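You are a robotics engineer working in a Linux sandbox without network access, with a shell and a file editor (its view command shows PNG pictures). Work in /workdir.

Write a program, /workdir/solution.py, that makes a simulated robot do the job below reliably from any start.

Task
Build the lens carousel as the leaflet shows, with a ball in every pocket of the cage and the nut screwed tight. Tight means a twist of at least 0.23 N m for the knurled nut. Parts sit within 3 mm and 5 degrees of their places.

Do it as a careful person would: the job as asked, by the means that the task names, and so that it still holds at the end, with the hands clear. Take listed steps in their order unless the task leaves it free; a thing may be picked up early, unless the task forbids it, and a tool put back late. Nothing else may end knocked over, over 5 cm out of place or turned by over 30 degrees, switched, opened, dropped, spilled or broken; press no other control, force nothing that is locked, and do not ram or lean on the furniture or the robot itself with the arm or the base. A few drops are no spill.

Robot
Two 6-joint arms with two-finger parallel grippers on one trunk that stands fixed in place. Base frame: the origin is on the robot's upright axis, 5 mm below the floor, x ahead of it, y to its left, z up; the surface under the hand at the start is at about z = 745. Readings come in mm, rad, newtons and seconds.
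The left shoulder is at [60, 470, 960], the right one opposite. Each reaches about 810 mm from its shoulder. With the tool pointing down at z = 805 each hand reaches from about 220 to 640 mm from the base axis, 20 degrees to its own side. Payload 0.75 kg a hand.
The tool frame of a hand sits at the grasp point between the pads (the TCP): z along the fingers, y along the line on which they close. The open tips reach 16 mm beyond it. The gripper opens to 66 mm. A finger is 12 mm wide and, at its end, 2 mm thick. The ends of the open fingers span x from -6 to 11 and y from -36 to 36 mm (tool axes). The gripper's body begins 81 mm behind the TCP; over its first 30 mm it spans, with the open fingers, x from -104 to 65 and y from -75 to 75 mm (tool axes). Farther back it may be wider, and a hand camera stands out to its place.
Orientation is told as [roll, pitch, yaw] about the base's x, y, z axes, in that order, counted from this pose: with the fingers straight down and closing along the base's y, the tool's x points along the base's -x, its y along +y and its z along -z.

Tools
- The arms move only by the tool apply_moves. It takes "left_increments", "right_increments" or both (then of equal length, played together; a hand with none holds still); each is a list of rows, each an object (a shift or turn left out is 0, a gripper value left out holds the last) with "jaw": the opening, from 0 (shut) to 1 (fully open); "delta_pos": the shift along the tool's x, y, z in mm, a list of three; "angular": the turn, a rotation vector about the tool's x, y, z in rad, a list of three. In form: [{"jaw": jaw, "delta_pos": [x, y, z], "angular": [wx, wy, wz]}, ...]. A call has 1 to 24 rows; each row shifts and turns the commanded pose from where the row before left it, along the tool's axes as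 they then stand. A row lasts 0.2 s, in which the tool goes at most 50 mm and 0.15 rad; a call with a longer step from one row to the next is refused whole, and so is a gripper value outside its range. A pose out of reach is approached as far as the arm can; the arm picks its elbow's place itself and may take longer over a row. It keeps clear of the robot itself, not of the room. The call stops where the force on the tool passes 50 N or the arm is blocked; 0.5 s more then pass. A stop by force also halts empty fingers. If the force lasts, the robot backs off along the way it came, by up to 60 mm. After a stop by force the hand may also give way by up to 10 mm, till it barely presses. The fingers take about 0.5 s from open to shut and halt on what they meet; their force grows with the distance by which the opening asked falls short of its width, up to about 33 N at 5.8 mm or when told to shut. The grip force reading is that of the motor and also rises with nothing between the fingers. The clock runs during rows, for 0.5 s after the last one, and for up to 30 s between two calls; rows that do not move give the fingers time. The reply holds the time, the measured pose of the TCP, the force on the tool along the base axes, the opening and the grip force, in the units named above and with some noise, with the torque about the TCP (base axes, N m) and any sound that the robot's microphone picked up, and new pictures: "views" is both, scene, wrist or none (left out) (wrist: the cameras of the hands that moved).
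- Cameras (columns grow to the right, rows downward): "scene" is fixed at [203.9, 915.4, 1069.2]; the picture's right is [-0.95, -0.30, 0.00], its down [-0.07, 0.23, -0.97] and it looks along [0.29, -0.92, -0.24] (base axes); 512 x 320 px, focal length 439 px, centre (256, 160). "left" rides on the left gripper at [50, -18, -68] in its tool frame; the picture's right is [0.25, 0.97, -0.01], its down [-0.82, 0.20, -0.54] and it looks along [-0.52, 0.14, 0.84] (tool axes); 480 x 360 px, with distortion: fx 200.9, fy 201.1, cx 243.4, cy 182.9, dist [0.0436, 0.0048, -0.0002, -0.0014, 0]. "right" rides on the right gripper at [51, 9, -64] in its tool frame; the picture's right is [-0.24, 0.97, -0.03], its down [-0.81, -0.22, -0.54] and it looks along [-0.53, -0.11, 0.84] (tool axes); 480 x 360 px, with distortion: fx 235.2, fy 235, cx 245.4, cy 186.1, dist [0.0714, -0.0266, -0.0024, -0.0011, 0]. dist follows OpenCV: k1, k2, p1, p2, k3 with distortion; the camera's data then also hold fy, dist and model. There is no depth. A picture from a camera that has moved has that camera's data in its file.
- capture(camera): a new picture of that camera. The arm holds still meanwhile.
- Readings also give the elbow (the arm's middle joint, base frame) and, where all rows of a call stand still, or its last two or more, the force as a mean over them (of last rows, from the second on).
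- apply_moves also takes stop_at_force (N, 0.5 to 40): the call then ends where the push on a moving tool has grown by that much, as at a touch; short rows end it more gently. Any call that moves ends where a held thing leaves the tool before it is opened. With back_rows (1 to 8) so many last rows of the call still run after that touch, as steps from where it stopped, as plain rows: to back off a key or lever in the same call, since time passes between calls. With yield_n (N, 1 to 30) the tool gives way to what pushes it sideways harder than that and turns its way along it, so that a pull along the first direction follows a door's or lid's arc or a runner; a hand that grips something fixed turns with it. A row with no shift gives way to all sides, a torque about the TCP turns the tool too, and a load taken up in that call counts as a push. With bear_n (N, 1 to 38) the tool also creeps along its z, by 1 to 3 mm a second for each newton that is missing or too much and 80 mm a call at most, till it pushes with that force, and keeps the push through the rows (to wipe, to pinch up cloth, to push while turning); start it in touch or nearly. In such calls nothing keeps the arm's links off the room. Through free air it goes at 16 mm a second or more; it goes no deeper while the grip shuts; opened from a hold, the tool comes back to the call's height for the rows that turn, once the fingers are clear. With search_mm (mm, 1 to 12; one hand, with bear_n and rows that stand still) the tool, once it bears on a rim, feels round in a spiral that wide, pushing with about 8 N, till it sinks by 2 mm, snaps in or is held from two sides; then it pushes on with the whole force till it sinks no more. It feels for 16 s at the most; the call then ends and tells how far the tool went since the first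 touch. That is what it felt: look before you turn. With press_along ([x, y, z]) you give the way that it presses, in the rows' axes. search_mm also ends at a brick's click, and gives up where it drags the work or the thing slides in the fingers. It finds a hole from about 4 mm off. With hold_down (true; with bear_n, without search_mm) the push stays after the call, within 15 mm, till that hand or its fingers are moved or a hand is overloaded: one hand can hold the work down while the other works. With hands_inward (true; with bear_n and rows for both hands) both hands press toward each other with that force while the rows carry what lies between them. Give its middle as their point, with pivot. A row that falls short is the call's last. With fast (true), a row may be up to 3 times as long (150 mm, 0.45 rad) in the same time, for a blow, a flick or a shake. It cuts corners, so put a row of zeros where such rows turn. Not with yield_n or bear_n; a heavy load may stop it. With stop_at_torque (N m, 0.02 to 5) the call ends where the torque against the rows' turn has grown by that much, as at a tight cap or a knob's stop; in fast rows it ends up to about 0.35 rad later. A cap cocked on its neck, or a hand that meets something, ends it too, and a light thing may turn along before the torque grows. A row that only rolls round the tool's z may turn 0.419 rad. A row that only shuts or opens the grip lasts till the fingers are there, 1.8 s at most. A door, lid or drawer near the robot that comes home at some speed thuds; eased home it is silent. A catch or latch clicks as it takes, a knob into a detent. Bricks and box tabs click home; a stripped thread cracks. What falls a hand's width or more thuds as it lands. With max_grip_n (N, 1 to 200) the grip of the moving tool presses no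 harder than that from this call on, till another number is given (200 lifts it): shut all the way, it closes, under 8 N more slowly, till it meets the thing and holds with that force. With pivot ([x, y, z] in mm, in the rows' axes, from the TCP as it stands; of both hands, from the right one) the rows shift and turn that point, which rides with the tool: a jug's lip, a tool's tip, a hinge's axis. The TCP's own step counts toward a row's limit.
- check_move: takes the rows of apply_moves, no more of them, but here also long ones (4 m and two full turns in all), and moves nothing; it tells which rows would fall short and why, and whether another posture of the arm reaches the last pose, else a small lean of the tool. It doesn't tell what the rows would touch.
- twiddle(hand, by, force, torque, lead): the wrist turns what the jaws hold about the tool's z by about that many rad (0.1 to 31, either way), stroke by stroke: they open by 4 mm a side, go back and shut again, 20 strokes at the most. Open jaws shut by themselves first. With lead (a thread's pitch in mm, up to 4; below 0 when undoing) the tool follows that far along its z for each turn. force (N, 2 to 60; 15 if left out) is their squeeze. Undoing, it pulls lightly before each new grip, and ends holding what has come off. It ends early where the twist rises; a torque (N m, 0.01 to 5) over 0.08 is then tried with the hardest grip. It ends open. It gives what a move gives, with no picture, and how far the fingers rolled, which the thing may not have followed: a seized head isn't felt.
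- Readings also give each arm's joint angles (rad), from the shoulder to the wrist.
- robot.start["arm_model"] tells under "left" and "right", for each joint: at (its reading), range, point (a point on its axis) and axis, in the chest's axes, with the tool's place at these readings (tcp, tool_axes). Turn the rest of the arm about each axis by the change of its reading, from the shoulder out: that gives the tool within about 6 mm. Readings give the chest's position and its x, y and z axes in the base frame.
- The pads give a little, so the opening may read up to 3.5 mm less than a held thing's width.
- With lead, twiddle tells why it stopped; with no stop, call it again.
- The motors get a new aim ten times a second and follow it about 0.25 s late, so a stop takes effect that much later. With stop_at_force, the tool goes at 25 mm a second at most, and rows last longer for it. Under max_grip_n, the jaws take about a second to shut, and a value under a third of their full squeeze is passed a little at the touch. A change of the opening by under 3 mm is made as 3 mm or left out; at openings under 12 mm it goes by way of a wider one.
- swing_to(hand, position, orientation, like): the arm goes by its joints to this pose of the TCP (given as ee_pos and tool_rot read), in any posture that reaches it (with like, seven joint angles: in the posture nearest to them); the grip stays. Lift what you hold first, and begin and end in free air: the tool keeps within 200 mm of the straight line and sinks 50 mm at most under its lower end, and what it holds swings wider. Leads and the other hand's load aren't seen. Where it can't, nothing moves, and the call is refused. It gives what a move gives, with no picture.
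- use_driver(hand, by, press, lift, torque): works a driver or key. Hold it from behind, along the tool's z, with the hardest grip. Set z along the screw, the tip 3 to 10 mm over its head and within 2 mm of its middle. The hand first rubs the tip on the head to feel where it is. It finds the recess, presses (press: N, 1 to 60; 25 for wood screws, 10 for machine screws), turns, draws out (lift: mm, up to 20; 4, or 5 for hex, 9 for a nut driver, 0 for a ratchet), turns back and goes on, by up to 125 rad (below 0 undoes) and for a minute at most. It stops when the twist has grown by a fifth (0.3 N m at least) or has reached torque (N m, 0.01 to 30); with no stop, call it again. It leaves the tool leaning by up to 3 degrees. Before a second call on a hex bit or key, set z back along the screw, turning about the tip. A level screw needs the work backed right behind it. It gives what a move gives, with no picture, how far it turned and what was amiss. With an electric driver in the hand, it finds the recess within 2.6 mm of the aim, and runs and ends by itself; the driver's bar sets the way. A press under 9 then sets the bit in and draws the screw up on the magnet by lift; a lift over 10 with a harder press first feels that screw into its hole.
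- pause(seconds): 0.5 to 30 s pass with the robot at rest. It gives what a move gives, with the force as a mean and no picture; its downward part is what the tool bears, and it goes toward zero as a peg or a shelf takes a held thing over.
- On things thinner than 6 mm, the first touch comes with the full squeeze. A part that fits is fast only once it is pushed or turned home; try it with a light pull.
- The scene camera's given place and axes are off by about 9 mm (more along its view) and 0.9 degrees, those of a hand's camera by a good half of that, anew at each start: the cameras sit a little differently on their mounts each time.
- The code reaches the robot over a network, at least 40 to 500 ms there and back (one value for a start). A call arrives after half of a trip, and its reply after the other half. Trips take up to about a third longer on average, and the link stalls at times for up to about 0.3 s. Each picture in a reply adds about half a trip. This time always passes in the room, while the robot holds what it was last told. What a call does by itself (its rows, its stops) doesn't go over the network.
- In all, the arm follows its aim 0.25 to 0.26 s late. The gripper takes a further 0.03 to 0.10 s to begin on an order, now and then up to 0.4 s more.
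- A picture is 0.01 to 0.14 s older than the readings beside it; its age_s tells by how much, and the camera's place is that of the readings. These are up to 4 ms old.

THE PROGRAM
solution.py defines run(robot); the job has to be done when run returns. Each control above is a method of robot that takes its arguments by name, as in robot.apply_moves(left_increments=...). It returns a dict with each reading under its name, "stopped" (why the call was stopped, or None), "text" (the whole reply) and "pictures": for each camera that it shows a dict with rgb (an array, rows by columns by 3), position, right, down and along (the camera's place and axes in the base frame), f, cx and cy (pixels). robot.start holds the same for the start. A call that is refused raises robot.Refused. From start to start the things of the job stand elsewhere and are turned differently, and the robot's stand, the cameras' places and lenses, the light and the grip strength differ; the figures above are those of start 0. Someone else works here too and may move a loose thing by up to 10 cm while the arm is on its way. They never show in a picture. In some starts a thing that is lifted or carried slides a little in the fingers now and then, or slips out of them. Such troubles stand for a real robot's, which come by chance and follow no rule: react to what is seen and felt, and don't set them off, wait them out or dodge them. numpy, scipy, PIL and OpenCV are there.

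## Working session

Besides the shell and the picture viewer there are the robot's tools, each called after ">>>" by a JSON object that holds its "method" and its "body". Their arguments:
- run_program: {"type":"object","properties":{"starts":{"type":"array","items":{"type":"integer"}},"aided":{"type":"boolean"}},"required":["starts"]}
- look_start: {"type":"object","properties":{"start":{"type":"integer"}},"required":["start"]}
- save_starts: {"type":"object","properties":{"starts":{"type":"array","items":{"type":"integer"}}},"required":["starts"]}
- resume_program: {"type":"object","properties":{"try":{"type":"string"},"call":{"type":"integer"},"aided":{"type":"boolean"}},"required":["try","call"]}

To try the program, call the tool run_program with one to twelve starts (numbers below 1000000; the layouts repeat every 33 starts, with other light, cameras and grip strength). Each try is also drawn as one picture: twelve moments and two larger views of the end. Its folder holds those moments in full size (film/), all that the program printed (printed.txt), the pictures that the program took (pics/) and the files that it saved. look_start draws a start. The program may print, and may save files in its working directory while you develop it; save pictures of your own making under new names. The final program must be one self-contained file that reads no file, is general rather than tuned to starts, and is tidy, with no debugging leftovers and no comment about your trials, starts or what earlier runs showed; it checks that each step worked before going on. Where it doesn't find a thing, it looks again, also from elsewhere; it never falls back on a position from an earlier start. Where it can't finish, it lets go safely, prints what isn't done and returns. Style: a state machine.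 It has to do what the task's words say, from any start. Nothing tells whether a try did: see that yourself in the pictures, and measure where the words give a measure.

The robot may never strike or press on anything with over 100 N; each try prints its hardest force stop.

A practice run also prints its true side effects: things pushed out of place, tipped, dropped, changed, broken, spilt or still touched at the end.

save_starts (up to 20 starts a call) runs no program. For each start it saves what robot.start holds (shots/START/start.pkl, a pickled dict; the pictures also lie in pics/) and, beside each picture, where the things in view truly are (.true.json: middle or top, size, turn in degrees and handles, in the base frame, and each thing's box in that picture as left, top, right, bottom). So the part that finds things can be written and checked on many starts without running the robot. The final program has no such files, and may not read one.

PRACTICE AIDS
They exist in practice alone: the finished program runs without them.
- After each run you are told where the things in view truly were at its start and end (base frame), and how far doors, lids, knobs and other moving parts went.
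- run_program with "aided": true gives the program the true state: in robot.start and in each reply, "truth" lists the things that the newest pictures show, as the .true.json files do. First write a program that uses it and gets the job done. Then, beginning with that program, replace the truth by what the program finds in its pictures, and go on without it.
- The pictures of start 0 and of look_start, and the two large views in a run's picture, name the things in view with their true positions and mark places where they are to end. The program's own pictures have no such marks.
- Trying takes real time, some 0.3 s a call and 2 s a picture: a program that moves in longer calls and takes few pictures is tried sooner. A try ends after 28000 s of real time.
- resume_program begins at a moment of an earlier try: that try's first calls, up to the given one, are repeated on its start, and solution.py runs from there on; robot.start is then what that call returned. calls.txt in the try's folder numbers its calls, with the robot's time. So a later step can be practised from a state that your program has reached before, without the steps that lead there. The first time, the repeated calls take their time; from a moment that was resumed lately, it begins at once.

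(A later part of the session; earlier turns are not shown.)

```bash
cd /workdir && cat src/f_job.py; cat dev/head.py; cat dev/build.py
```

```text
# ---------------------------------------------------------------- the job

# Where the left hand takes its survey pictures: x, y, z, heading and lean. The right one mirrors them.
SURVEY = np.array([(270, 130, 980, -0.3, 0.0), (350, 30, 950, -0.8, 0.1), (440, 140, 930, -0.4, 0.1),
                   (260, 240, 920, -0.5, 0.0), (400, 280, 990, 0.3, 0.0), (470, 330, 925, -0.5, 0.15),
                   (270, 380, 950, 0.1, 0.0), (450, 480, 930, 0.4, 0.0), (300, 520, 960, -0.3, 0.0)])
SPINDLE_TOP, BUSH_TOP, BOSS_TOP = BASE.height, SEATS[BUSH] + BUSH.height, SEATS[BUSH]
# The rims that each part has to pass on its way down, and the height at which it is let go.
GATES = {RACE: ([BOSS_TOP], None), BUSH: ([SPINDLE_TOP], 25), CAGE: ([SPINDLE_TOP, BUSH_TOP], 24.5),
         DISC: ([SPINDLE_TOP, BUSH_TOP], 39), PLATTER: ([SPINDLE_TOP, BUSH_TOP], 41),
         WASHER: ([SPINDLE_TOP], 72), NUT: ([SPINDLE_TOP], None)}
SNUG, TIGHT = 0.085, 0.33  # N m
MOST_TROUBLES, MOST_SURVEYS, MOST_STEPS = 25, 5, 300


class Assembly:
    """The state machine: each state does one step and returns the state that follows."""

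    def __init__(self, robot):
        self.robot = robot
        self.hands = [Hand(robot, "right"), Hand(robot, "left")]
        self.hand, self.scene = self.hands[0], None
        self.part = self.plan = None  # the part in work and how it is held
        self.hint = None  # where the part that is wanted next was last known to be
        self.surveys = self.troubles = 0
        self.tight = False

    def run(self):
        state, steps = self.survey, 0
        while state and self.troubles < MOST_TROUBLES and steps < MOST_STEPS:
            log('==', state.__name__, self.hand.arm.side, self.scene and self.scene.missing[:1] and self.scene.missing[0].name, self.hand.arm.reply['time'], len(_CALLS))  #D
            state, steps = self.attempt(state), steps + 1
        if self.scene:
            self.attempt(self.recover)
            for hand in self.hands:
                self.attempt(hand.park)
        self.report()

    def attempt(self, state):
        try:
            return state()
        except (Trouble, self.robot.Refused) as trouble:
            log('!! TROUBLE', trouble)  #D
            print(f"{state.__name__}: {trouble}")
            self.troubles += 1
            return self.recover if self.scene else self.survey

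    def report(self):
        undone = [f"the {kind.name} is not in place" for kind in (self.scene.missing if self.scene else SEATS)]
        undone += ["the nut is not tight"] * (not self.tight)
        print("Not done: " + "; ".join(undone) if undone else "The carousel is built and the nut is tight.")

    def use(self, hand):
        for other in self.hands:
            if other is not hand:
                other.park()
        self.hand = hand

    def survey(self):
        """Looks over the whole table with both hands, each time from a little elsewhere."""
        shifted = SURVEY + np.random.default_rng(self.surveys).uniform(-1, 1, SURVEY.shape) * [20, 25, 10, 0.2, 0]
        self.surveys += 1
        if self.surveys > MOST_SURVEYS:
            return None
        views = []
        if not self.scene:
            self.hands[1].arm.move(SURVEY[-1, :3], attitude(0.0))
        for hand in self.hands:
            if self.scene:
                self.use(hand)
            hand.arm.set_jaw(FULL_OPENING)
            for x, y, z, heading, lean in shifted[::-hand.arm.sign]:
                go = hand.travel if self.scene else hand.arm.move
                go(np.array([x, y * hand.arm.sign, z]), attitude(heading * hand.arm.sign, lean))
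                views.append(hand.camera.look())
            if self.surveys == 1:
                hand.camera.fit_mount(views[-len(SURVEY):])
        for view in views:
            view.update()
        if not self.scene:
            spots = calibrate([hand.arm for hand in self.hands], views)
            self.scene = self.hands[0].scene = self.hands[1].scene = Scene(TopView(views, *TABLE_AREA, 1.6), spots)
            log('  base', self.scene.base.foot, self.scene.size * 170, truth('base'))  #D
        elif not self.scene.find_stack(TopView(views, *TABLE_AREA, 1.6)):
            return self.survey
        self.scene.find_loose(self.scene.top)
        self.use(self.hands[1])
        return self.fetch_base

    def awkwardness(self, spots):
        """How much the hands would have to lean to work at these spots; the nut needs one upright."""
        excess = np.array([flat(spots - hand.arm.shoulder - hand.arm.error[6:]) - WRIST_REACH for hand in self.hands])
        return (np.clip(excess / 216 - 0.25, 0, None) ** 2).sum(0) + 0.02 * np.clip(excess.min(0) + 40, 0, None)

    def fetch_base(self):
        """Slides the base over bare table, by its spindle, if it stands too far from the hands."""
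        scene, base = self.scene, self.scene.base
        shifts = lattice(*[np.arange(-160, 161, 5.0)] * 2, [0])
        room = sample(scene.room(), scene.top.pixels(base.foot + np.linspace(0, 1, 20)[:, None, None] * shifts))
        shifts = shifts[room.min(0) >= min(BASE.radius * scene.size + 9, room[0, 0] - 1)]
        shift = shifts[(self.awkwardness(base.foot + shifts) + 0.0003 * flat(shifts)).argmin()]
        log('  shift', shift, [flat(base.foot + shift - h.arm.shoulder).round() for h in self.hands])  #D
        if flat(shift) < 12 or scene.stack:
            return self.inspect
        self.use(min(self.hands, key=lambda hand: flat(base.foot - hand.arm.shoulder)))
        hand, goal = self.hand, base.foot + shift
        if not scene.locate_stack(hand.study_stack()):
            return self.survey
        tip, axes = hold_pose(scene.base, *hand.stance(scene.base, LEANS, lift=70, stack=False)[1:])
        hand.close_on(scene.base, tip, axes)
        hand.arm.move(tip + at_height(goal - scene.base.foot, 0), step=10, learn=0)
        scene.base = scene.base.moved(at_height(hand.arm.tip - tip, 0))
        hand.let_go(20)
        return self.inspect

    def inspect(self):
        """Looks closely at the carousel: where it stands and whether the next part is seated on it."""
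        scene, views = self.scene, self.hand.study_stack()
        kind, released, self.part = scene.missing[0], self.part, None
        if not scene.locate_stack(views, [released] if released else []):
            return self.survey
        if kind is BALL:
            scene.read_pockets(views)
        if scene.filled.all() if kind is BALL else self.is_seated(kind, views):
            scene.stack.append(kind)
            scene.loose = [part for part in scene.loose if part.kind is not kind]
            self.hint = None
            if kind is CAGE:
                scene.read_pockets(views)
        elif released and kind is not BALL:
            stuck = [confirm(scene.seat(kind, height), views, scene.built(), 6, 9) for height in GATES[kind][0]]
            scene.loose += [part for part in stuck if plausible(part)][:1]
        return self.choose if scene.missing else self.screw

    def is_seated(self, kind, views):
        """The nut counts as seated anywhere on the spindle's thread."""
        seat, play = (self.scene.seat(NUT, 74), 7) if kind is NUT else (self.scene.seat(kind), 3)
        part = confirm(seat, views, self.scene.built(), 3, play)
        miss = part.foot - seat.foot
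        log('  seat?', kind.name, miss, np.degrees(part.tilt), part.score, colour_match(part, views, self.scene.built()), truth(kind.name))  #D
        return plausible(part) and flat(miss) < 3 and abs(miss[2]) < play and part.tilt < 0.04

    def route(self, hand, part, clutter=None):
        """How a hand best takes a part so that it can also set it down: cost, heading, lean and side."""
        scene = self.scene
        if part.kind is BALL:
            take = hand.stance(part, LEANS, clutter=clutter)
            return (take[0] + self.best_pocket(hand)[0], *take[1:])
        best = np.inf, 0, 0, 1
        for lean, side in lattice(LEANS, (1, -1) if part.kind is RACE else (1,)):
            if 2 * lean ** 2 < best[0]:
                take = hand.stance(part, [lean], [side], clutter=clutter)
                give = hand.stance(scene.seat(part.kind), [lean], [side], 110 - SEATS[part.kind], stack=False)
                best = min(best, (take[0] + give[0], *take[1:]))
        return best

    def best_pocket(self, hand):
        """The empty pocket that is farthest from the hand: cost, heading, lean and side, and the seat."""
        seats = [seat for seat, filled in zip(self.scene.ball_seats(), self.scene.filled) if not filled]
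        seat = max(seats, key=lambda seat: flat(seat.foot - hand.arm.shoulder))
        return (*hand.stance(seat.moved(9 * UP), LEANS), seat)

    def choose(self):
        """Picks the next part and the hand for it."""
        kind = self.scene.missing[0]
        leads = [part for part in self.scene.loose if part.kind is kind]
        if not leads:
            return self.search
        costs = [self.route(hand, leads[0])[0] - 0.03 * (hand is self.hand) for hand in self.hands]
        log('  costs', costs)  #D
        if min(costs) == np.inf:
            self.scene.loose.remove(leads[0])
            return self.choose
        if self.hands[np.argmin(costs)] is not self.hand:
            self.use(self.hands[np.argmin(costs)])
            return self.inspect
        return self.take

    def search(self):
        """Looks closely over the table for the next part, from where it is likeliest outward."""
        scene, kind = self.scene, self.scene.missing[0]
        company = [part.foot for part in scene.loose if (part.kind is PLATTER) == (kind is BALL)]
        hint = np.mean(company or [scene.base.foot], 0) if self.hint is None else self.hint
        spots = at_height(hint, scene.table + 9) + lattice(np.arange(-600, 601, 120), np.arange(-1200, 1201, 150), [0])
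        for spot in sorted(spots, key=lambda spot: flat(spot - hint)):
            spans = [flat(spot - hand.arm.shoulder) - 100 * (hand is self.hand) for hand in self.hands]
            if scene.on_table(spot) < 0 or min(spans) > 700 or flat(spot - hint) > 200 * (self.surveys + 1):
                continue
            self.use(self.hands[np.argmin(spans)])
            top = TopView(self.hand.study(spot, 175), spot - 130, spot + 130, 1.1)
            perches = np.r_[PERCHES, [(part.world(part.kind.tubes[0][3] * UP)[2] - scene.table) / scene.size
                                      for part in scene.built() + scene.loose
                                      if part.kind.radius > 50 and flat(part.foot - spot) < 170]]
            found = scene.find(kind, top, perches)
            log('  search', spot, [(p.foot.round().tolist(), round(p.score, 2)) for p in found], truth('l ball' if kind is BALL else kind.name)[-3:])  #D
            if found:
                scene.loose += found
                return self.choose
        return self.survey

    def take(self):
        """Looks closely at the next part and picks it up."""
        scene, hand = self.scene, self.hand
        lead = next(part for part in scene.loose if part.kind is scene.missing[0])
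        views = hand.study(lead.world(lead.kind.height / 2 * UP), 115 + 0.6 * lead.kind.radius)
        part = confirm(lead, views, scene.near(lead), 7.5, 6)
        log('  close', part.kind.name, part.foot, 'd', part.foot - lead.foot, np.degrees(part.tilt), part.score, 'lead', lead.score, sorted(truth('l ball' if part.kind is BALL else part.kind.name), key=lambda t: flat(t[:3] - part.foot))[:1])  #D
        scene.loose.remove(lead)
        if not plausible(part):
            self.hint = lead.foot
            return self.choose
        scene.loose.insert(0, part)
        cost, *self.plan = self.route(hand, part, hand.clutter(part, views) if part.kind.radius < 50 else None)
        log('  plan', cost, np.array(self.plan) * 100)  #D
        if cost == np.inf:
            raise Trouble(f"the {part.kind.name} is out of reach")
        hand.pick(part, *hold_pose(part, *self.plan))
        return self.drop_in if part.kind is BALL else self.thread_on

    def drop_in(self):
        """Sets the ball into an empty pocket."""
        scene, hand = self.scene, self.hand
        load, hand.load = hand.load, None
        _, heading, lean, _, seat = self.best_pocket(hand)
        hand.load = load
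        hand.travel(*hand.pose_for(seat.foot + 32 * UP, attitude(heading, lean)), step=16)
        view = hand.check_load()
        if not scene.locate_stack([view], [hand.carried()], upright=0.5):
            raise Trouble("the base has moved")
        scene.read_cage([view], [hand.carried()])
        index = np.argmin([flat(other.foot - seat.foot) + 999 * filled
                           for other, filled in zip(scene.ball_seats(), scene.filled)])
        tip = hand.pose_for(scene.ball_seats()[index].foot)[0]
        tip[2] = scene.table + scene.size * (SEATS[CAGE] + CAGE.tubes[0][3]) + 2 + 5.6 * np.sin(lean)
        hand.arm.settle(tip + 8 * UP)
        hand.arm.move(tip, step=10, learn=0)
        hand.check_grip(hand.load)
        hand.let_go(5)
        scene.filled[index] = True
        return self.inspect

    def thread_on(self):
        """Brings the part over the spindle and feels it down to its seat."""
        scene, hand, kind = self.scene, self.hand, self.hand.load.kind
        (_, lean, side), (gates, release) = self.plan, GATES[kind]
        load, hand.load = hand.load, None
        heading = hand.stance(scene.seat(kind), [lean], [side], 110 - SEATS[kind], stack=False)[1]
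        hand.load = load
        for _ in range(3):
            hand.travel(*hand.pose_for(scene.seat(kind, SPINDLE_TOP + 20).foot, attitude(heading, lean)), step=30)
            view = hand.check_load()
            if kind not in (CAGE, DISC, PLATTER) and not scene.locate_stack([view], [hand.carried()], upright=0.5):
                raise Trouble("the base has moved")
            hand.arm.move(*hand.pose_for(scene.seat(kind, SPINDLE_TOP + 12).foot, attitude(heading, lean)))
            if all(self.pass_gate(scene.seat(kind, height).foot) for height in gates):
                break
        else:
            raise Trouble(f"the {kind.name} does not go on")
        if release:
            done = hand.lower(scene.seat(kind, release).foot[2])
            log('  lowered', done, hand.carried().foot - scene.seat(kind).foot)  #D
        self.part, self.hint = scene.seat(kind), scene.base.foot
        hand.let_go(3 if kind is RACE else 7)
        return self.inspect

    def pass_gate(self, gate):
        """Gets the load's bore over a rim of the carousel."""
        hand, arm, kind = self.hand, self.hand.arm, self.hand.load.kind
        if kind is NUT:
            # It sinks so little that the spindle's height has to be known by touch.
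            beside = gate + 7 * arm.goal[1][:, 1]
            arm.settle(hand.pose_for(beside + 5 * UP)[0])
            arm.move(*hand.pose_for(beside), step=5, learn=0, press=8)
            log('  touch', hand.carried().foot - gate)  #D
            gate = at_height(gate, hand.carried().foot[2])
            arm.move(*hand.pose_for(at_height(beside, gate[2] + 8)), learn=0)
        arm.settle(hand.pose_for(gate + 5 * UP)[0], 1.0, 2.5)
        if kind is RACE:
            # The inner finger lands on the boss, so the race can only be rubbed into its lead-in.
            hand.feel_past(gate, 1.5, 4)
            arm.move(*hand.pose_for(gate), learn=0, press=4)
            return True
        return hand.feel_past(gate, 1.5 if kind.radius < 50 else 2.2)

    def grip_nut(self):
        """Takes the nut with the wrist rolled back, ready for a stroke."""
        arm = self.hand.arm
        arm.move(*arm.pose(), learn=0)
        arm.set_jaw(jaw_opening(self.part))
        arm.roll(-2.85 - arm.q[5])
        tip, axes = hold_pose(self.part, bearing(-arm.pose()[1][:, 0]), 0)
        tip = tip + TIP[0] * axes[:, 0]
        arm.goal = tip, axes
        arm.settle(tip, 1.0, 2.0)
        arm.set_jaw(0)
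        self.hand.check_grip(self.part)

    def screw(self):
        """Runs the nut down, stroke by stroke, until it is snug."""
        scene = self.scene
        self.use(min(self.hands, key=lambda hand: flat(scene.base.foot - hand.arm.shoulder)))
        hand, arm = self.hand, self.hand.arm
        scene.stack.remove(NUT)
        views = hand.study_stack()
        nut = scene.seat(NUT, 74)
        if not scene.locate_stack(views, [nut]):
            raise Trouble("the base has moved")
        self.part = nut = confirm(scene.seat(NUT, 74), views, scene.built(), 3, 6)
        log('  nut', nut.foot - scene.base.foot, nut.score)  #D
        if not plausible(nut):
            raise Trouble("the nut is not on the spindle")
        tip, axes = hold_pose(nut, bearing(nut.foot - arm.shoulder), 0)
        arm.set_jaw(jaw_opening(nut))
        hand.travel(tip + 25 * UP, axes)
        arm.settle(tip + 16 * UP)
        arm.move(tip, step=10)
        for _ in range(16):
            self.grip_nut()
            hand.note_load(self.part)
            arm.move(arm.tip, learn=0, press=3)
            for _ in range(3):
                arm.roll(1.9)
                twist = arm.reading("ft_torque")[2]
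                log('  roll', arm.q[5], twist, arm.tip, truth('nut'), truth('base'))  #D
                if twist > SNUG * 0.7 and arm.feel("ft_torque", 4) > SNUG:
                    break
            else:
                twist = 0
            tip, axes = arm.pose()
            self.part = replace(self.part, foot=at_height(tip - TIP[0] * axes[:, 0], max(self.part.foot[2] - 1.1, scene.seat(NUT).foot[2])))
            hand.load = None
            if twist:
                return self.tighten
        raise Trouble("the nut does not get snug")

    def tighten(self):
        """Turns the nut tight while pressing on it, so that the base does not turn along."""
        arm = self.hand.arm
        for push in (16, 24):
            self.grip_nut()
            rest, tip = arm.feel("force", 3), arm.tip
            for press in range(8, 70, 6):
                arm.move(tip, learn=0, press=press)
                if arm.feel("force", 1) - rest > push:
                    break
            for _ in range(25):
                arm.roll(0.07)
                twist = arm.feel("ft_torque", 2)
                log('  tighten', arm.q[5], twist, arm.tip, arm.reading('force'), truth('nut'), truth('base'))  #D
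                if twist > TIGHT and arm.feel("ft_torque", 4) > TIGHT - 0.03:
                    self.tight = True
                    self.scene.stack.append(NUT)
                    self.hand.let_go(12)
                    return None
        raise Trouble("the nut does not get tight")

    def recover(self):
        """Frees the hand: what it still holds is set down on bare table."""
        scene, hand = self.scene, self.hand
        if hand.load:
            self.hint = hand.carried().foot
        if hand.load and hand.holds(hand.load):
            self.put_down()
        elif hand.arm.tip[2] < scene.table + 100:
            hand.let_go()
        hand.load = self.part = None
        return self.inspect

    def put_down(self):
        scene, hand, (_, lean, _) = self.scene, self.hand, self.plan
        radius = hand.load.kind.radius * scene.size
        spots = scene.base.foot + lattice(np.arange(-300, 300, 15), np.arange(-600, 600, 15), [0])
        spots = spots[(sample(scene.room(), scene.top.pixels(spots)) > max(radius + 8, 40))
                      & (flat(spots - scene.base.foot) > max(radius + 8, 40) + BASE.radius * scene.size)]
        for spot in sorted(spots, key=lambda spot: flat(spot - hand.arm.tip)):
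            tip, axes = hand.pose_for(spot, attitude(bearing(spot - hand.arm.shoulder), lean))
            if hand.arm.reaches(tip, axes) and hand.clearance(scene.obstacles(), (tip, axes), hand.arm.opening) > 6:
                hand.travel(tip + 25 * UP, axes, step=25)
                hand.arm.settle(tip + 8 * UP)
                hand.arm.move(tip, step=5, learn=0, press=2)
                scene.loose.append(hand.carried())
                break
        hand.let_go()


def run(robot):
    Assembly(robot).run()


import pickle as _pk, time as _tm
np.set_printoptions(precision=1, suppress=True, linewidth=200, legacy="1.25")
_LOG = open('log.txt', 'w'); _CALLS = []; _T = {}
def log(*a): print(*[round(float(x), 2) if isinstance(x, (float, np.floating)) else x for x in a], file=_LOG, flush=True)
def truth(n): return [(*map(int, t['centre'][:2]), int(t['foot_top_z'][0]) if t['tilt'] < 3 else int(t['centre'][2]), t['tilt'], int(t['yaw'])) for t in _T.get('t', []) if t['name'].endswith(n)]
class _Spy:
    def __init__(s, r): s._r = r; s.start = r.start; s.Refused = r.Refused; _CALLS.append(('start', {}, r.start))
    def __getattr__(s, n):
        def f(**k):
            o = getattr(s._r, n)(**k); _CALLS.append((n, k, {a: b for a, b in o.items() if a != 'text'}))
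            if o.get('truth'): _T['t'] = o['truth']
            x = {a: b for a, b in o.items() if not a.startswith(('left_', 'right_', 'chest', 't', 'pict', 'stopped')) and 'joints allow' not in a and b}
            if x: log('   extra', x)
            if n == 'capture': log('   pic', len(_CALLS) - 1)
            return o
        return f
_run = run
def run(robot):
    t = _tm.time()
    try: _run(_Spy(robot))
    finally:
        log('real', _tm.time() - t, 'cpu', _tm.process_time()); _pk.dump(_CALLS, open('log.pkl', 'wb'))
# usage: build.py [final] [parts...]  -> solution.py (debug lines end in '#D'); also writes dev/sol.py for offline use
import sys,glob
a=sys.argv[1:];final='final' in a;a=[x for x in a if x!='final']
src='\n\n'.join(open(f).read() for f in (a or sorted(glob.glob('/workdir/src/[a-m]_*.py'))))
if final: out=''.join(l for l in src.splitlines(True) if not l.rstrip().endswith('#D'))
else: out=src+open('/workdir/dev/head.py').read()
open('/workdir/solution.py','w').write(out);print(len(out.splitlines()),'lines')
```

```bash
cd /workdir && cat src/b_cam.py src/d_scene.py
```

```text
# ---------------------------------------------------------------- cameras

# Corners of a finger in the tool frame, with y counted outward from its pad.
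FINGER = np.array([(7.63, 2.16, 16), (7.63, 0, 16), (-2.05, 0, 16), (14.9, 17.8, -20), (-15.1, 3.57, -20),
                   (-2, 2, 16), (15, 3.5, -20), (-15, 18, -20), (-29, 7, -58), (24, 32, -45), (24, 6, -45)])
# Stretches of its silhouette: two corners, and the shares of the way between them that are used.
FINGER_EDGES = [(3, 0, np.linspace(0, 0.92, 20)), (1, 2, np.linspace(0.2, 0.8, 8)),
                (2, 4, np.linspace(0.05, 1, 20))]
# Log red, green and blue to brightness, redness and yellowness.
TONES = np.array([[1 / 3, 1 / 3, 1 / 3], [1.2, -1.2, 0], [0.6, 0.6, -1.2]], np.float32)


def sample(image, pixels):
    """Interpolated image values at an array of pixel positions."""
    count = pixels.size // 2
    grid = np.zeros((count // 512 + 1, 512, 2), np.float32)
    grid.reshape(-1, 2)[:count] = pixels.reshape(-1, 2)
    values = cv2.remap(image, grid, None, cv2.INTER_LINEAR, borderMode=cv2.BORDER_REPLICATE)
    return values.reshape((-1,) + image.shape[2:])[:count].reshape(pixels.shape[:-1] + image.shape[2:])


def normals(pixels, ahead):
    """Unit normals of a picture curve, from its points and points a little farther along."""
    along = ahead - pixels
    along /= np.linalg.norm(along, axis=-1, keepdims=True) + 1e-9
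    return np.stack([-along[..., 1], along[..., 0]], -1)


class Camera:
    """A hand's camera: its lens and where it sits in the tool frame."""

    def __init__(self, arm):
        self.arm = arm
        picture = arm.robot.start["pictures"][arm.side]
        self.focus = np.array([picture["f"], picture.get("fy", picture["f"])])
        self.centre = np.array([picture["cx"], picture["cy"]])
        self.distortion = np.array(picture.get("dist", np.zeros(5)), float)
        self.size = picture["rgb"].shape[:2]
        tool = Rotation.from_euler("xyz", arm.reading("tool_rot")).as_matrix() @ FINGERS_DOWN
        self.place = tool.T @ (np.array(picture["position"]) - arm.reading("ee_pos"))
        self.axes = tool.T @ turn(turn_vector(np.array([picture[k] for k in ("right", "down", "along")]).T))

    def pixels(self, points):
        """Where points given in the camera's own frame appear."""
        depth = np.maximum(points[..., 2], 1.0)
        x, y = points[..., 0] / depth, points[..., 1] / depth
        r = np.minimum(x * x + y * y, 2.6)
        k1, k2, p1, p2, k3 = self.distortion
        gain = 1 + r * (k1 + r * (k2 + r * k3))
        bent = [x * gain + 2 * p1 * x * y + p2 * (r + 2 * x * x), y * gain + p1 * (r + 2 * y * y) + 2 * p2 * x * y]
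        return np.stack(bent, -1) * self.focus + self.centre

    def rays(self, pixels):
        lens = np.array([[self.focus[0], 0, self.centre[0]], [0, self.focus[1], self.centre[1]], [0, 0, 1]])
        straight = cv2.undistortPoints(np.array(pixels, float).reshape(-1, 1, 2), lens, self.distortion)
        rays = np.c_[straight[:, 0], np.ones(len(straight))]
        return rays / np.linalg.norm(rays, axis=1, keepdims=True)

    def clear_pixels(self, opening):
        """1 where the picture shows the room, 0 on the fingers and at the border."""
        mask = np.ones(self.size, np.uint8)
        for side in (-1, 1):
            corners = (FINGER + [0, opening / 2, 0]) * [1, side, 1]
            pixels = self.pixels((corners - self.place) @ self.axes)
            cv2.fillConvexPoly(mask, cv2.convexHull(pixels.astype(np.int32)), 0)
        return cv2.erode(mask, np.ones((9, 9)), borderType=cv2.BORDER_CONSTANT, borderValue=0)

    def fit_mount(self, views):
        """Corrects the camera's place from the outline of the open fingers."""
        grey = np.mean([view.colour.mean(2) for view in views], 0)
        opening = np.mean([view.opening for view in views])
        points, ahead = [], []
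        for side in (-1, 1):
            corners = (FINGER + [0, opening / 2, 0]) * [1, side, 1]
            for a, b, shares in FINGER_EDGES:
                points.append(corners[a] + np.outer(shares, corners[b] - corners[a]))
                ahead.append(points[-1] + 0.01 * side * (corners[b] - corners[a]))
        points, ahead = np.vstack(points), np.vstack(ahead)

        def seen(x, what=points):
            return self.pixels((what - self.place - x[:3]) @ turn(x[3:] / 100) @ self.axes)

        tips = points[:, 2] > 4
        normal = normals(seen(np.zeros(6)), seen(np.zeros(6), ahead))
        shifts = lattice(*[np.arange(-20.0, 20.1)] * 3)
        pixels = self.pixels((points[tips] - self.place - shifts[:, None]) @ self.axes)
        rise = np.log(sample(grey, pixels + 2 * normal[tips]) / sample(grey, pixels - 2 * normal[tips]))
        x = np.r_[shifts[np.clip(rise, -0.3, 0.4).sum(1).argmax()], 0, 0, 0]
        for reach in (8, 5, 3, 2, 1.5, 1.5):
            pixels, offsets = seen(x), np.arange(-reach, reach + 0.01, 0.25)
            line = pixels[:, None] + normal[:, None] * offsets[:, None]
            rise = sample(grey, line + 0.7 * normal[:, None]) - sample(grey, line - 0.7 * normal[:, None])
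            crest = np.clip(rise - 0.7 * rise.max(1, keepdims=True), 0, None) + 1e-9
            edges = pixels + normal * (crest @ offsets / crest.sum(1))[:, None]
            inside = ((pixels > 3) & (pixels < np.array(self.size[::-1]) - 4)).all(1)
            weight = np.clip(rise.max(1) / 15, 0, 1) ** 2 * inside
            for _ in range(3):
                x = robust_step(lambda y: ((seen(y) - edges) * normal).sum(1), x, weight, reach / 5,
                                np.repeat([0.05, 2.5], 3))
        log('mount', self.arm.side, x, np.median(abs(((seen(x) - edges) * normal).sum(1))), weight.mean())  #D
        self.place, self.axes = self.place + x[:3], turn(x[3:] / 100) @ self.axes

    def look(self):
        """Lets the hand come to rest and takes a picture."""
        self.arm.play([{}], views="wrist")
        pictures = self.arm.reply.get("pictures") or {}
        if self.arm.side not in pictures:
            pictures = self.arm.robot.capture(camera=self.arm.side)["pictures"]
        return View(self, pictures[self.arm.side])


class View:
    """A hand camera's picture with the joint readings that it was taken at."""

    def __init__(self, camera, picture):
        self.camera, self.q, self.opening = camera, camera.arm.q, camera.arm.opening
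        self.rgb = picture["rgb"]  #D
        self.colour = cv2.GaussianBlur(picture["rgb"].astype(np.float32), (0, 0), 0.7) + 25
        self.update()

    def locate(self):
        tip, axes = self.camera.arm.pose(self.q)
        self.eye, self.axes = tip + axes @ (self.camera.place - TIP), axes @ self.camera.axes

    def update(self):
        self.locate()
        self.clear = self.camera.clear_pixels(self.opening)
        self.level = np.median(self.colour[self.clear > 0].mean(1))

    def pixels(self, points):
        return self.camera.pixels((points - self.eye) @ self.axes)

    def tones(self, pixels):
        return np.log(sample(self.colour, pixels) / self.level) @ TONES.T

    def features(self):
        """Rays (camera frame) and descriptors of the picture's distinct spots."""
        grey = np.clip((np.log(self.colour).mean(2) - 3.3) * 108, 0, 255).astype(np.uint8)
        spots, descriptors = cv2.SIFT_create(500, contrastThreshold=0.015).detectAndCompute(
            grey, cv2.erode(self.clear, np.ones((9, 9))))
        if len(spots) < 2:
            return np.zeros((0, 3)), np.zeros((0, 128))
        return self.camera.rays([s.pt for s in spots]), np.sqrt(descriptors / descriptors.sum(1, keepdims=True))


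def matching_rays(views):
    """Spots that two views share: the two views' indices and the two rays."""
    features = [view.features() for view in views]
    pairs, rays = [], []
    for i, (rays_i, marks_i) in enumerate(features):
        for j, (rays_j, marks_j) in enumerate(features[:i]):
            if not len(rays_i) or not len(rays_j):
                continue
            distance = 1 - marks_i @ marks_j.T
            best, nearest = distance.argmin(1), np.sort(distance, 1)[:, :2]
            good = (nearest[:, 0] < 0.55 * nearest[:, 1]) & (distance.argmin(0)[best] == np.arange(len(best)))
            pairs += [(i, j)] * good.sum()
            rays += list(zip(rays_i[good], rays_j[best[good]]))
    return np.array(pairs), np.array(rays)


def calibrate(arms, views):
    """Finds the arms' joint offsets and shifts at which the rays of shared spots meet; returns those spots."""
    pairs, rays = matching_rays(views)
    if len(pairs) < 60:
        raise Trouble("the pictures have too little in common to calibrate the arms")

    def sight_lines(x):
        for arm, error in zip(arms, x.reshape(len(arms), -1)):
            arm.error = error
        for view in views:
            view.locate()
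        axes = np.array([view.axes for view in views])[pairs]
        return np.array([view.eye for view in views])[pairs], np.einsum("nkij,nkj->nki", axes, rays)

    def misses(x):
        eyes, lines = sight_lines(x)
        across = np.cross((eyes[:, 1] - eyes[:, 0])[:, None], lines)
        return (across[:, 0] * lines[:, 1]).sum(1) / np.sqrt((across ** 2).sum((1, 2)) + 1)

    x = np.concatenate([arm.error for arm in arms])
    spread = np.tile([1.5, 1.5, 1.5, 5, 5, 5, 5, 5, 3], len(arms))
    for width in np.geomspace(0.06, 0.002, 24):
        x = robust_step(misses, x, 0.3, width, spread ** -2.0)
    met = abs(misses(x)) < 0.003
    same = np.array([v.camera.arm.sign for v in views])[pairs].sum(1)  #D
    log('calib', x, [(int((same == k).sum()), int(met[same == k].sum())) for k in (-2, 0, 2)], np.median(abs(misses(x))[met]) * 1e3)  #D
    eyes, lines = sight_lines(x)
    met &= (lines[:, 0] * lines[:, 1]).sum(1) < 0.99
    off_line = np.eye(3) - lines[met, :, :, None] * lines[met, :, None, :]
    spots = np.linalg.solve(off_line.sum(1), (off_line @ eyes[met, :, :, None]).sum(1))[..., 0]
    company = cKDTree(spots).query_ball_point(spots, 6.0, return_length=True)
    return spots[company >= 4]
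# ---------------------------------------------------------------- the table

# The order of assembly, and the height of each part's foot over the table once it is seated.
SEATS = {RACE: 16.0, BUSH: 22.0, CAGE: 22.0, BALL: 20.5, DISC: 36.5, PLATTER: 39.0, WASHER: 65.5, NUT: 68.5}
TABLE_AREA = (170, -620), (800, 740)
PERCHES = np.array([0, 9, 16])  # heights at which things lie: the table, a board, rails or a peg


def leaflet_points(spots, table):
    """Points all over the leaflet, from the spots of its print that were seen above the table."""
    spots = spots[(spots[:, 2] > table + 55) & (spots[:, 2] < table + 300) & (flat(spots) < 1000)]
    if len(spots) < 30:
        return spots
    corners = spots[np.random.default_rng(0).integers(len(spots), size=(200, 3))]
    faces = np.cross(corners[:, 1] - corners[:, 0], corners[:, 2] - corners[:, 0]) + 1e-9
    faces /= np.linalg.norm(faces, axis=1, keepdims=True)
    inside = abs(spots @ faces.T - (corners[:, 0] * faces).sum(1)) < 4
    best = inside.sum(0).argmax()
    spots, sideways = spots[inside[:, best]], direction(bearing(faces[best]) + np.pi / 2)
    uphill, middle = np.cross(faces[best], sideways), spots.mean(0)
    if abs(uphill[2]) < 0.3:
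        return spots
    extent = (spots - middle) @ sideways
    grid = lattice(np.arange(extent.min() - 50, extent.max() + 50, 12), np.arange(0, 280, 12) + table - middle[2])
    return middle + grid @ [sideways, uphill / uphill[2]]


class Scene:
    """Where things are: the base, the parts stacked on it, the loose parts and the leaflet."""

    def __init__(self, top, spots):
        guesses = top.candidates(BASE, np.arange(720, 770, 8), np.arange(0.9, 1.11, 0.02), 3)
        bases = [base for base in (confirm(guess, top.views, grow=0.03) for guess in guesses) if plausible(base)]
        if not bases:
            raise Trouble("the base is not to be seen")
        self.base = max(bases, key=lambda base: base.score)
        self.size, self.top = self.base.size, top
        self.leaflet = leaflet_points(spots, self.table)
        self.outline = self.table_outline()
        self.stack, self.loose = [], []
        self.cage_axes, self.filled = np.eye(3), np.zeros(POCKETS, bool)

    @property
    def table(self):
        return self.base.foot[2]

    @property
    def missing(self):
        return [kind for kind in SEATS if kind not in self.stack]

    def seat(self, kind, height=None):
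        """The part as it sits on the base, or with its foot at the given height on the spindle."""
        foot = self.base.world((SEATS[kind] if height is None else height) * UP)
        return Part(kind, foot, self.size, self.cage_axes if kind is CAGE else np.eye(3))

    def ball_seats(self):
        cage = self.seat(CAGE)
        return [self.seat(BALL).moved(at_height(middle - cage.foot, 0)) for middle in cage.world(cage.pockets())]

    def built(self):
        balls = [ball for ball, filled in zip(self.ball_seats(), self.filled) if filled]
        return [self.base] + [self.seat(kind) for kind in self.stack if kind is not BALL] + balls

    def obstacles(self, without=None, stack=True):
        parts = self.built() * stack + [part for part in self.loose if part is not without]
        return np.vstack([self.leaflet, self.base.foot - 20 * UP] + [part.surface() for part in parts])

    def locate_stack(self, views, others=(), sideways=6.0, upright=3.0, guess=None):
        """Measures where the base stands, by all that is seated on it; False if it is not there."""
        layers = [(BASE, 0)] + [(kind, SEATS[kind]) for kind in self.stack if kind is not BALL]
        whole = Kind("stack", tuple((*tube[:2], tube[2] + z, tube[3] + z) for kind, z in layers for tube in kind.tubes),
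                     tuple((radius, height + z) for kind, z in layers for radius, height in kind.rims))
        others = [*others, *(part for part in self.built() if part.kind is BALL)]
        stack = Part(whole, self.base.foot if guess is None else at_height(guess, self.table), self.size)
        views = best_views(stack, views)
        stack = snap(stack, views, shifts_within(sideways, upright, 1.5), others)
        stack = fit(stack, views, others, rise=upright / 3, reaches=(3, 2, 1.5))
        log('  stack', stack.foot, 'moved', stack.foot - self.base.foot, stack.score, truth('base'))  #D
        if stack.score < 0.35:
            return False
        self.base = replace(self.base, foot=stack.foot)
        return True

    def find_stack(self, top):
        """Looks for the base, with all that is on it, all over the table."""
        self.top = top
        kind = PLATTER if PLATTER in self.stack else replace(BASE, rims=BASE.rims[:1] * 2, colours=((72, 15, WOOD),))
        guesses = top.candidates(kind, [self.table + self.size * SEATS.get(kind, 0)], [self.size], 3)
        return any(self.locate_stack(top.views, guess=guess.foot) for guess in [self.base] + guesses)

    def read_cage(self, views, others=()):
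        """Measures how the seated cage is turned; its pockets keep their numbers."""
        cage = turned_to_pockets(self.seat(CAGE), views)
        self.cage_axes = fit(cage, views, [*others, self.seat(BUSH)], 0.5, 0.5, reaches=(3, 2)).axes

    def read_pockets(self, views):
        """Sees which pockets hold a ball; it takes more to overturn what is believed than to confirm it."""
        self.read_cage(views)
        seen = []  #D
        for index, ball in enumerate(self.ball_seats()):
            values = [sparkle(ball, view, [self.base, self.seat(BUSH)]) for view in views]
            values = [value for value in values if value is not None]
            seen.append(int(100 * np.mean(values or -0.01)))  #D
            if values:
                self.filled[index] = np.mean(values) > (0.13 if self.filled[index] else 0.22)
        log('  pockets', ' '.join(f'{v}{"*" * any(flat(np.array(t[:2]) - truth("cage")[0][:2] - (b.foot - self.base.foot)[:2]) < 7 for t in truth("l ball") if truth("cage"))}' for v, b in zip(seen, self.ball_seats())))  #D

    def find(self, kind, top, perches=PERCHES):
        """Loose parts of a kind that show in a top view, the surest first."""
        wanted = POCKETS - self.filled.sum() if kind is BALL else 1
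        known = self.built() + self.loose

        def apart(part, others):
            """On the table, and neither in nor under another part."""
            column = part.world(np.arange(min(kind.height, 6), 40, 3)[:, None] * UP)
            return self.on_table(part.foot) > -5 and all(other.distance(column).min() > 0 for other in others)

        guesses = top.candidates(kind, self.table + self.size * perches, [self.size], 80)
        found = []
        for guess in [guess for guess in guesses if apart(guess, known)][:2 * wanted + 6 * (kind.radius < 50)]:
            part = confirm(guess, top.views, self.near(guess))
            if plausible(part) and apart(part, known + found):
                found.append(part)
        return sorted(found, key=lambda part: -part.score)[:wanted]

    def near(self, part):
        return [other for other in self.built() + self.loose if other is not part and flat(other.foot - part.foot) < 130]

    def find_loose(self, top):
        self.loose = []
        for kind in sorted(self.missing, key=lambda kind: -kind.radius):
            self.loose += self.find(kind, top)
            log('  found', kind.name, [(p.foot.round().astype(int).tolist(), round(p.score, 2)) for p in self.loose if p.kind is kind])  #D

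    def ground(self):
        """How the top view's tones differ from those of the table round the base, its edges and its coverage."""
        tones, edges, seen = self.top.plane(self.table + 2)
        return tones - np.median(sample(tones, self.top.pixels(self.base.world(circle(100, 0)[0]))), 0), edges, seen

    def table_outline(self):
        change, _, seen = self.ground()
        alike = (abs(change) < [0.7, 0.1, 0.2]).all(2) & seen
        alike = cv2.morphologyEx(alike, cv2.MORPH_OPEN, np.ones((17, 17)))
        return (cv2.convexHull(np.argwhere(alike)) * self.top.cell + self.top.low).astype(np.float32)

    def on_table(self, point):
        """How far inside the table's edge the point lies."""
        return cv2.pointPolygonTest(self.outline, (float(point[0]), float(point[1])), True)

    def room(self):
        """A map of how far each spot of the bare table is from its edge and from all but the base."""
        change, edges, seen = self.ground()
        grid = np.moveaxis(np.indices(seen.shape), 0, -1) * self.top.cell + self.top.low
        distance = flat(grid - self.base.foot[:2]) / self.size
        bare = (change @ [0, 1, 0.6] < 0.2) & (seen > 0) & ((np.hypot(*edges) < 0.6) | (distance < 135))
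        bare = cv2.morphologyEx(bare.astype(np.uint8), cv2.MORPH_CLOSE, np.ones((2, 2))) | (distance < BASE.radius + 12)
        for part in self.loose:
            bare &= flat(grid - part.foot[:2]) > part.kind.radius * self.size
        return self.top.cell * cv2.distanceTransform(np.pad(bare, 1), cv2.DIST_L2, 5)[1:-1, 1:-1]
```

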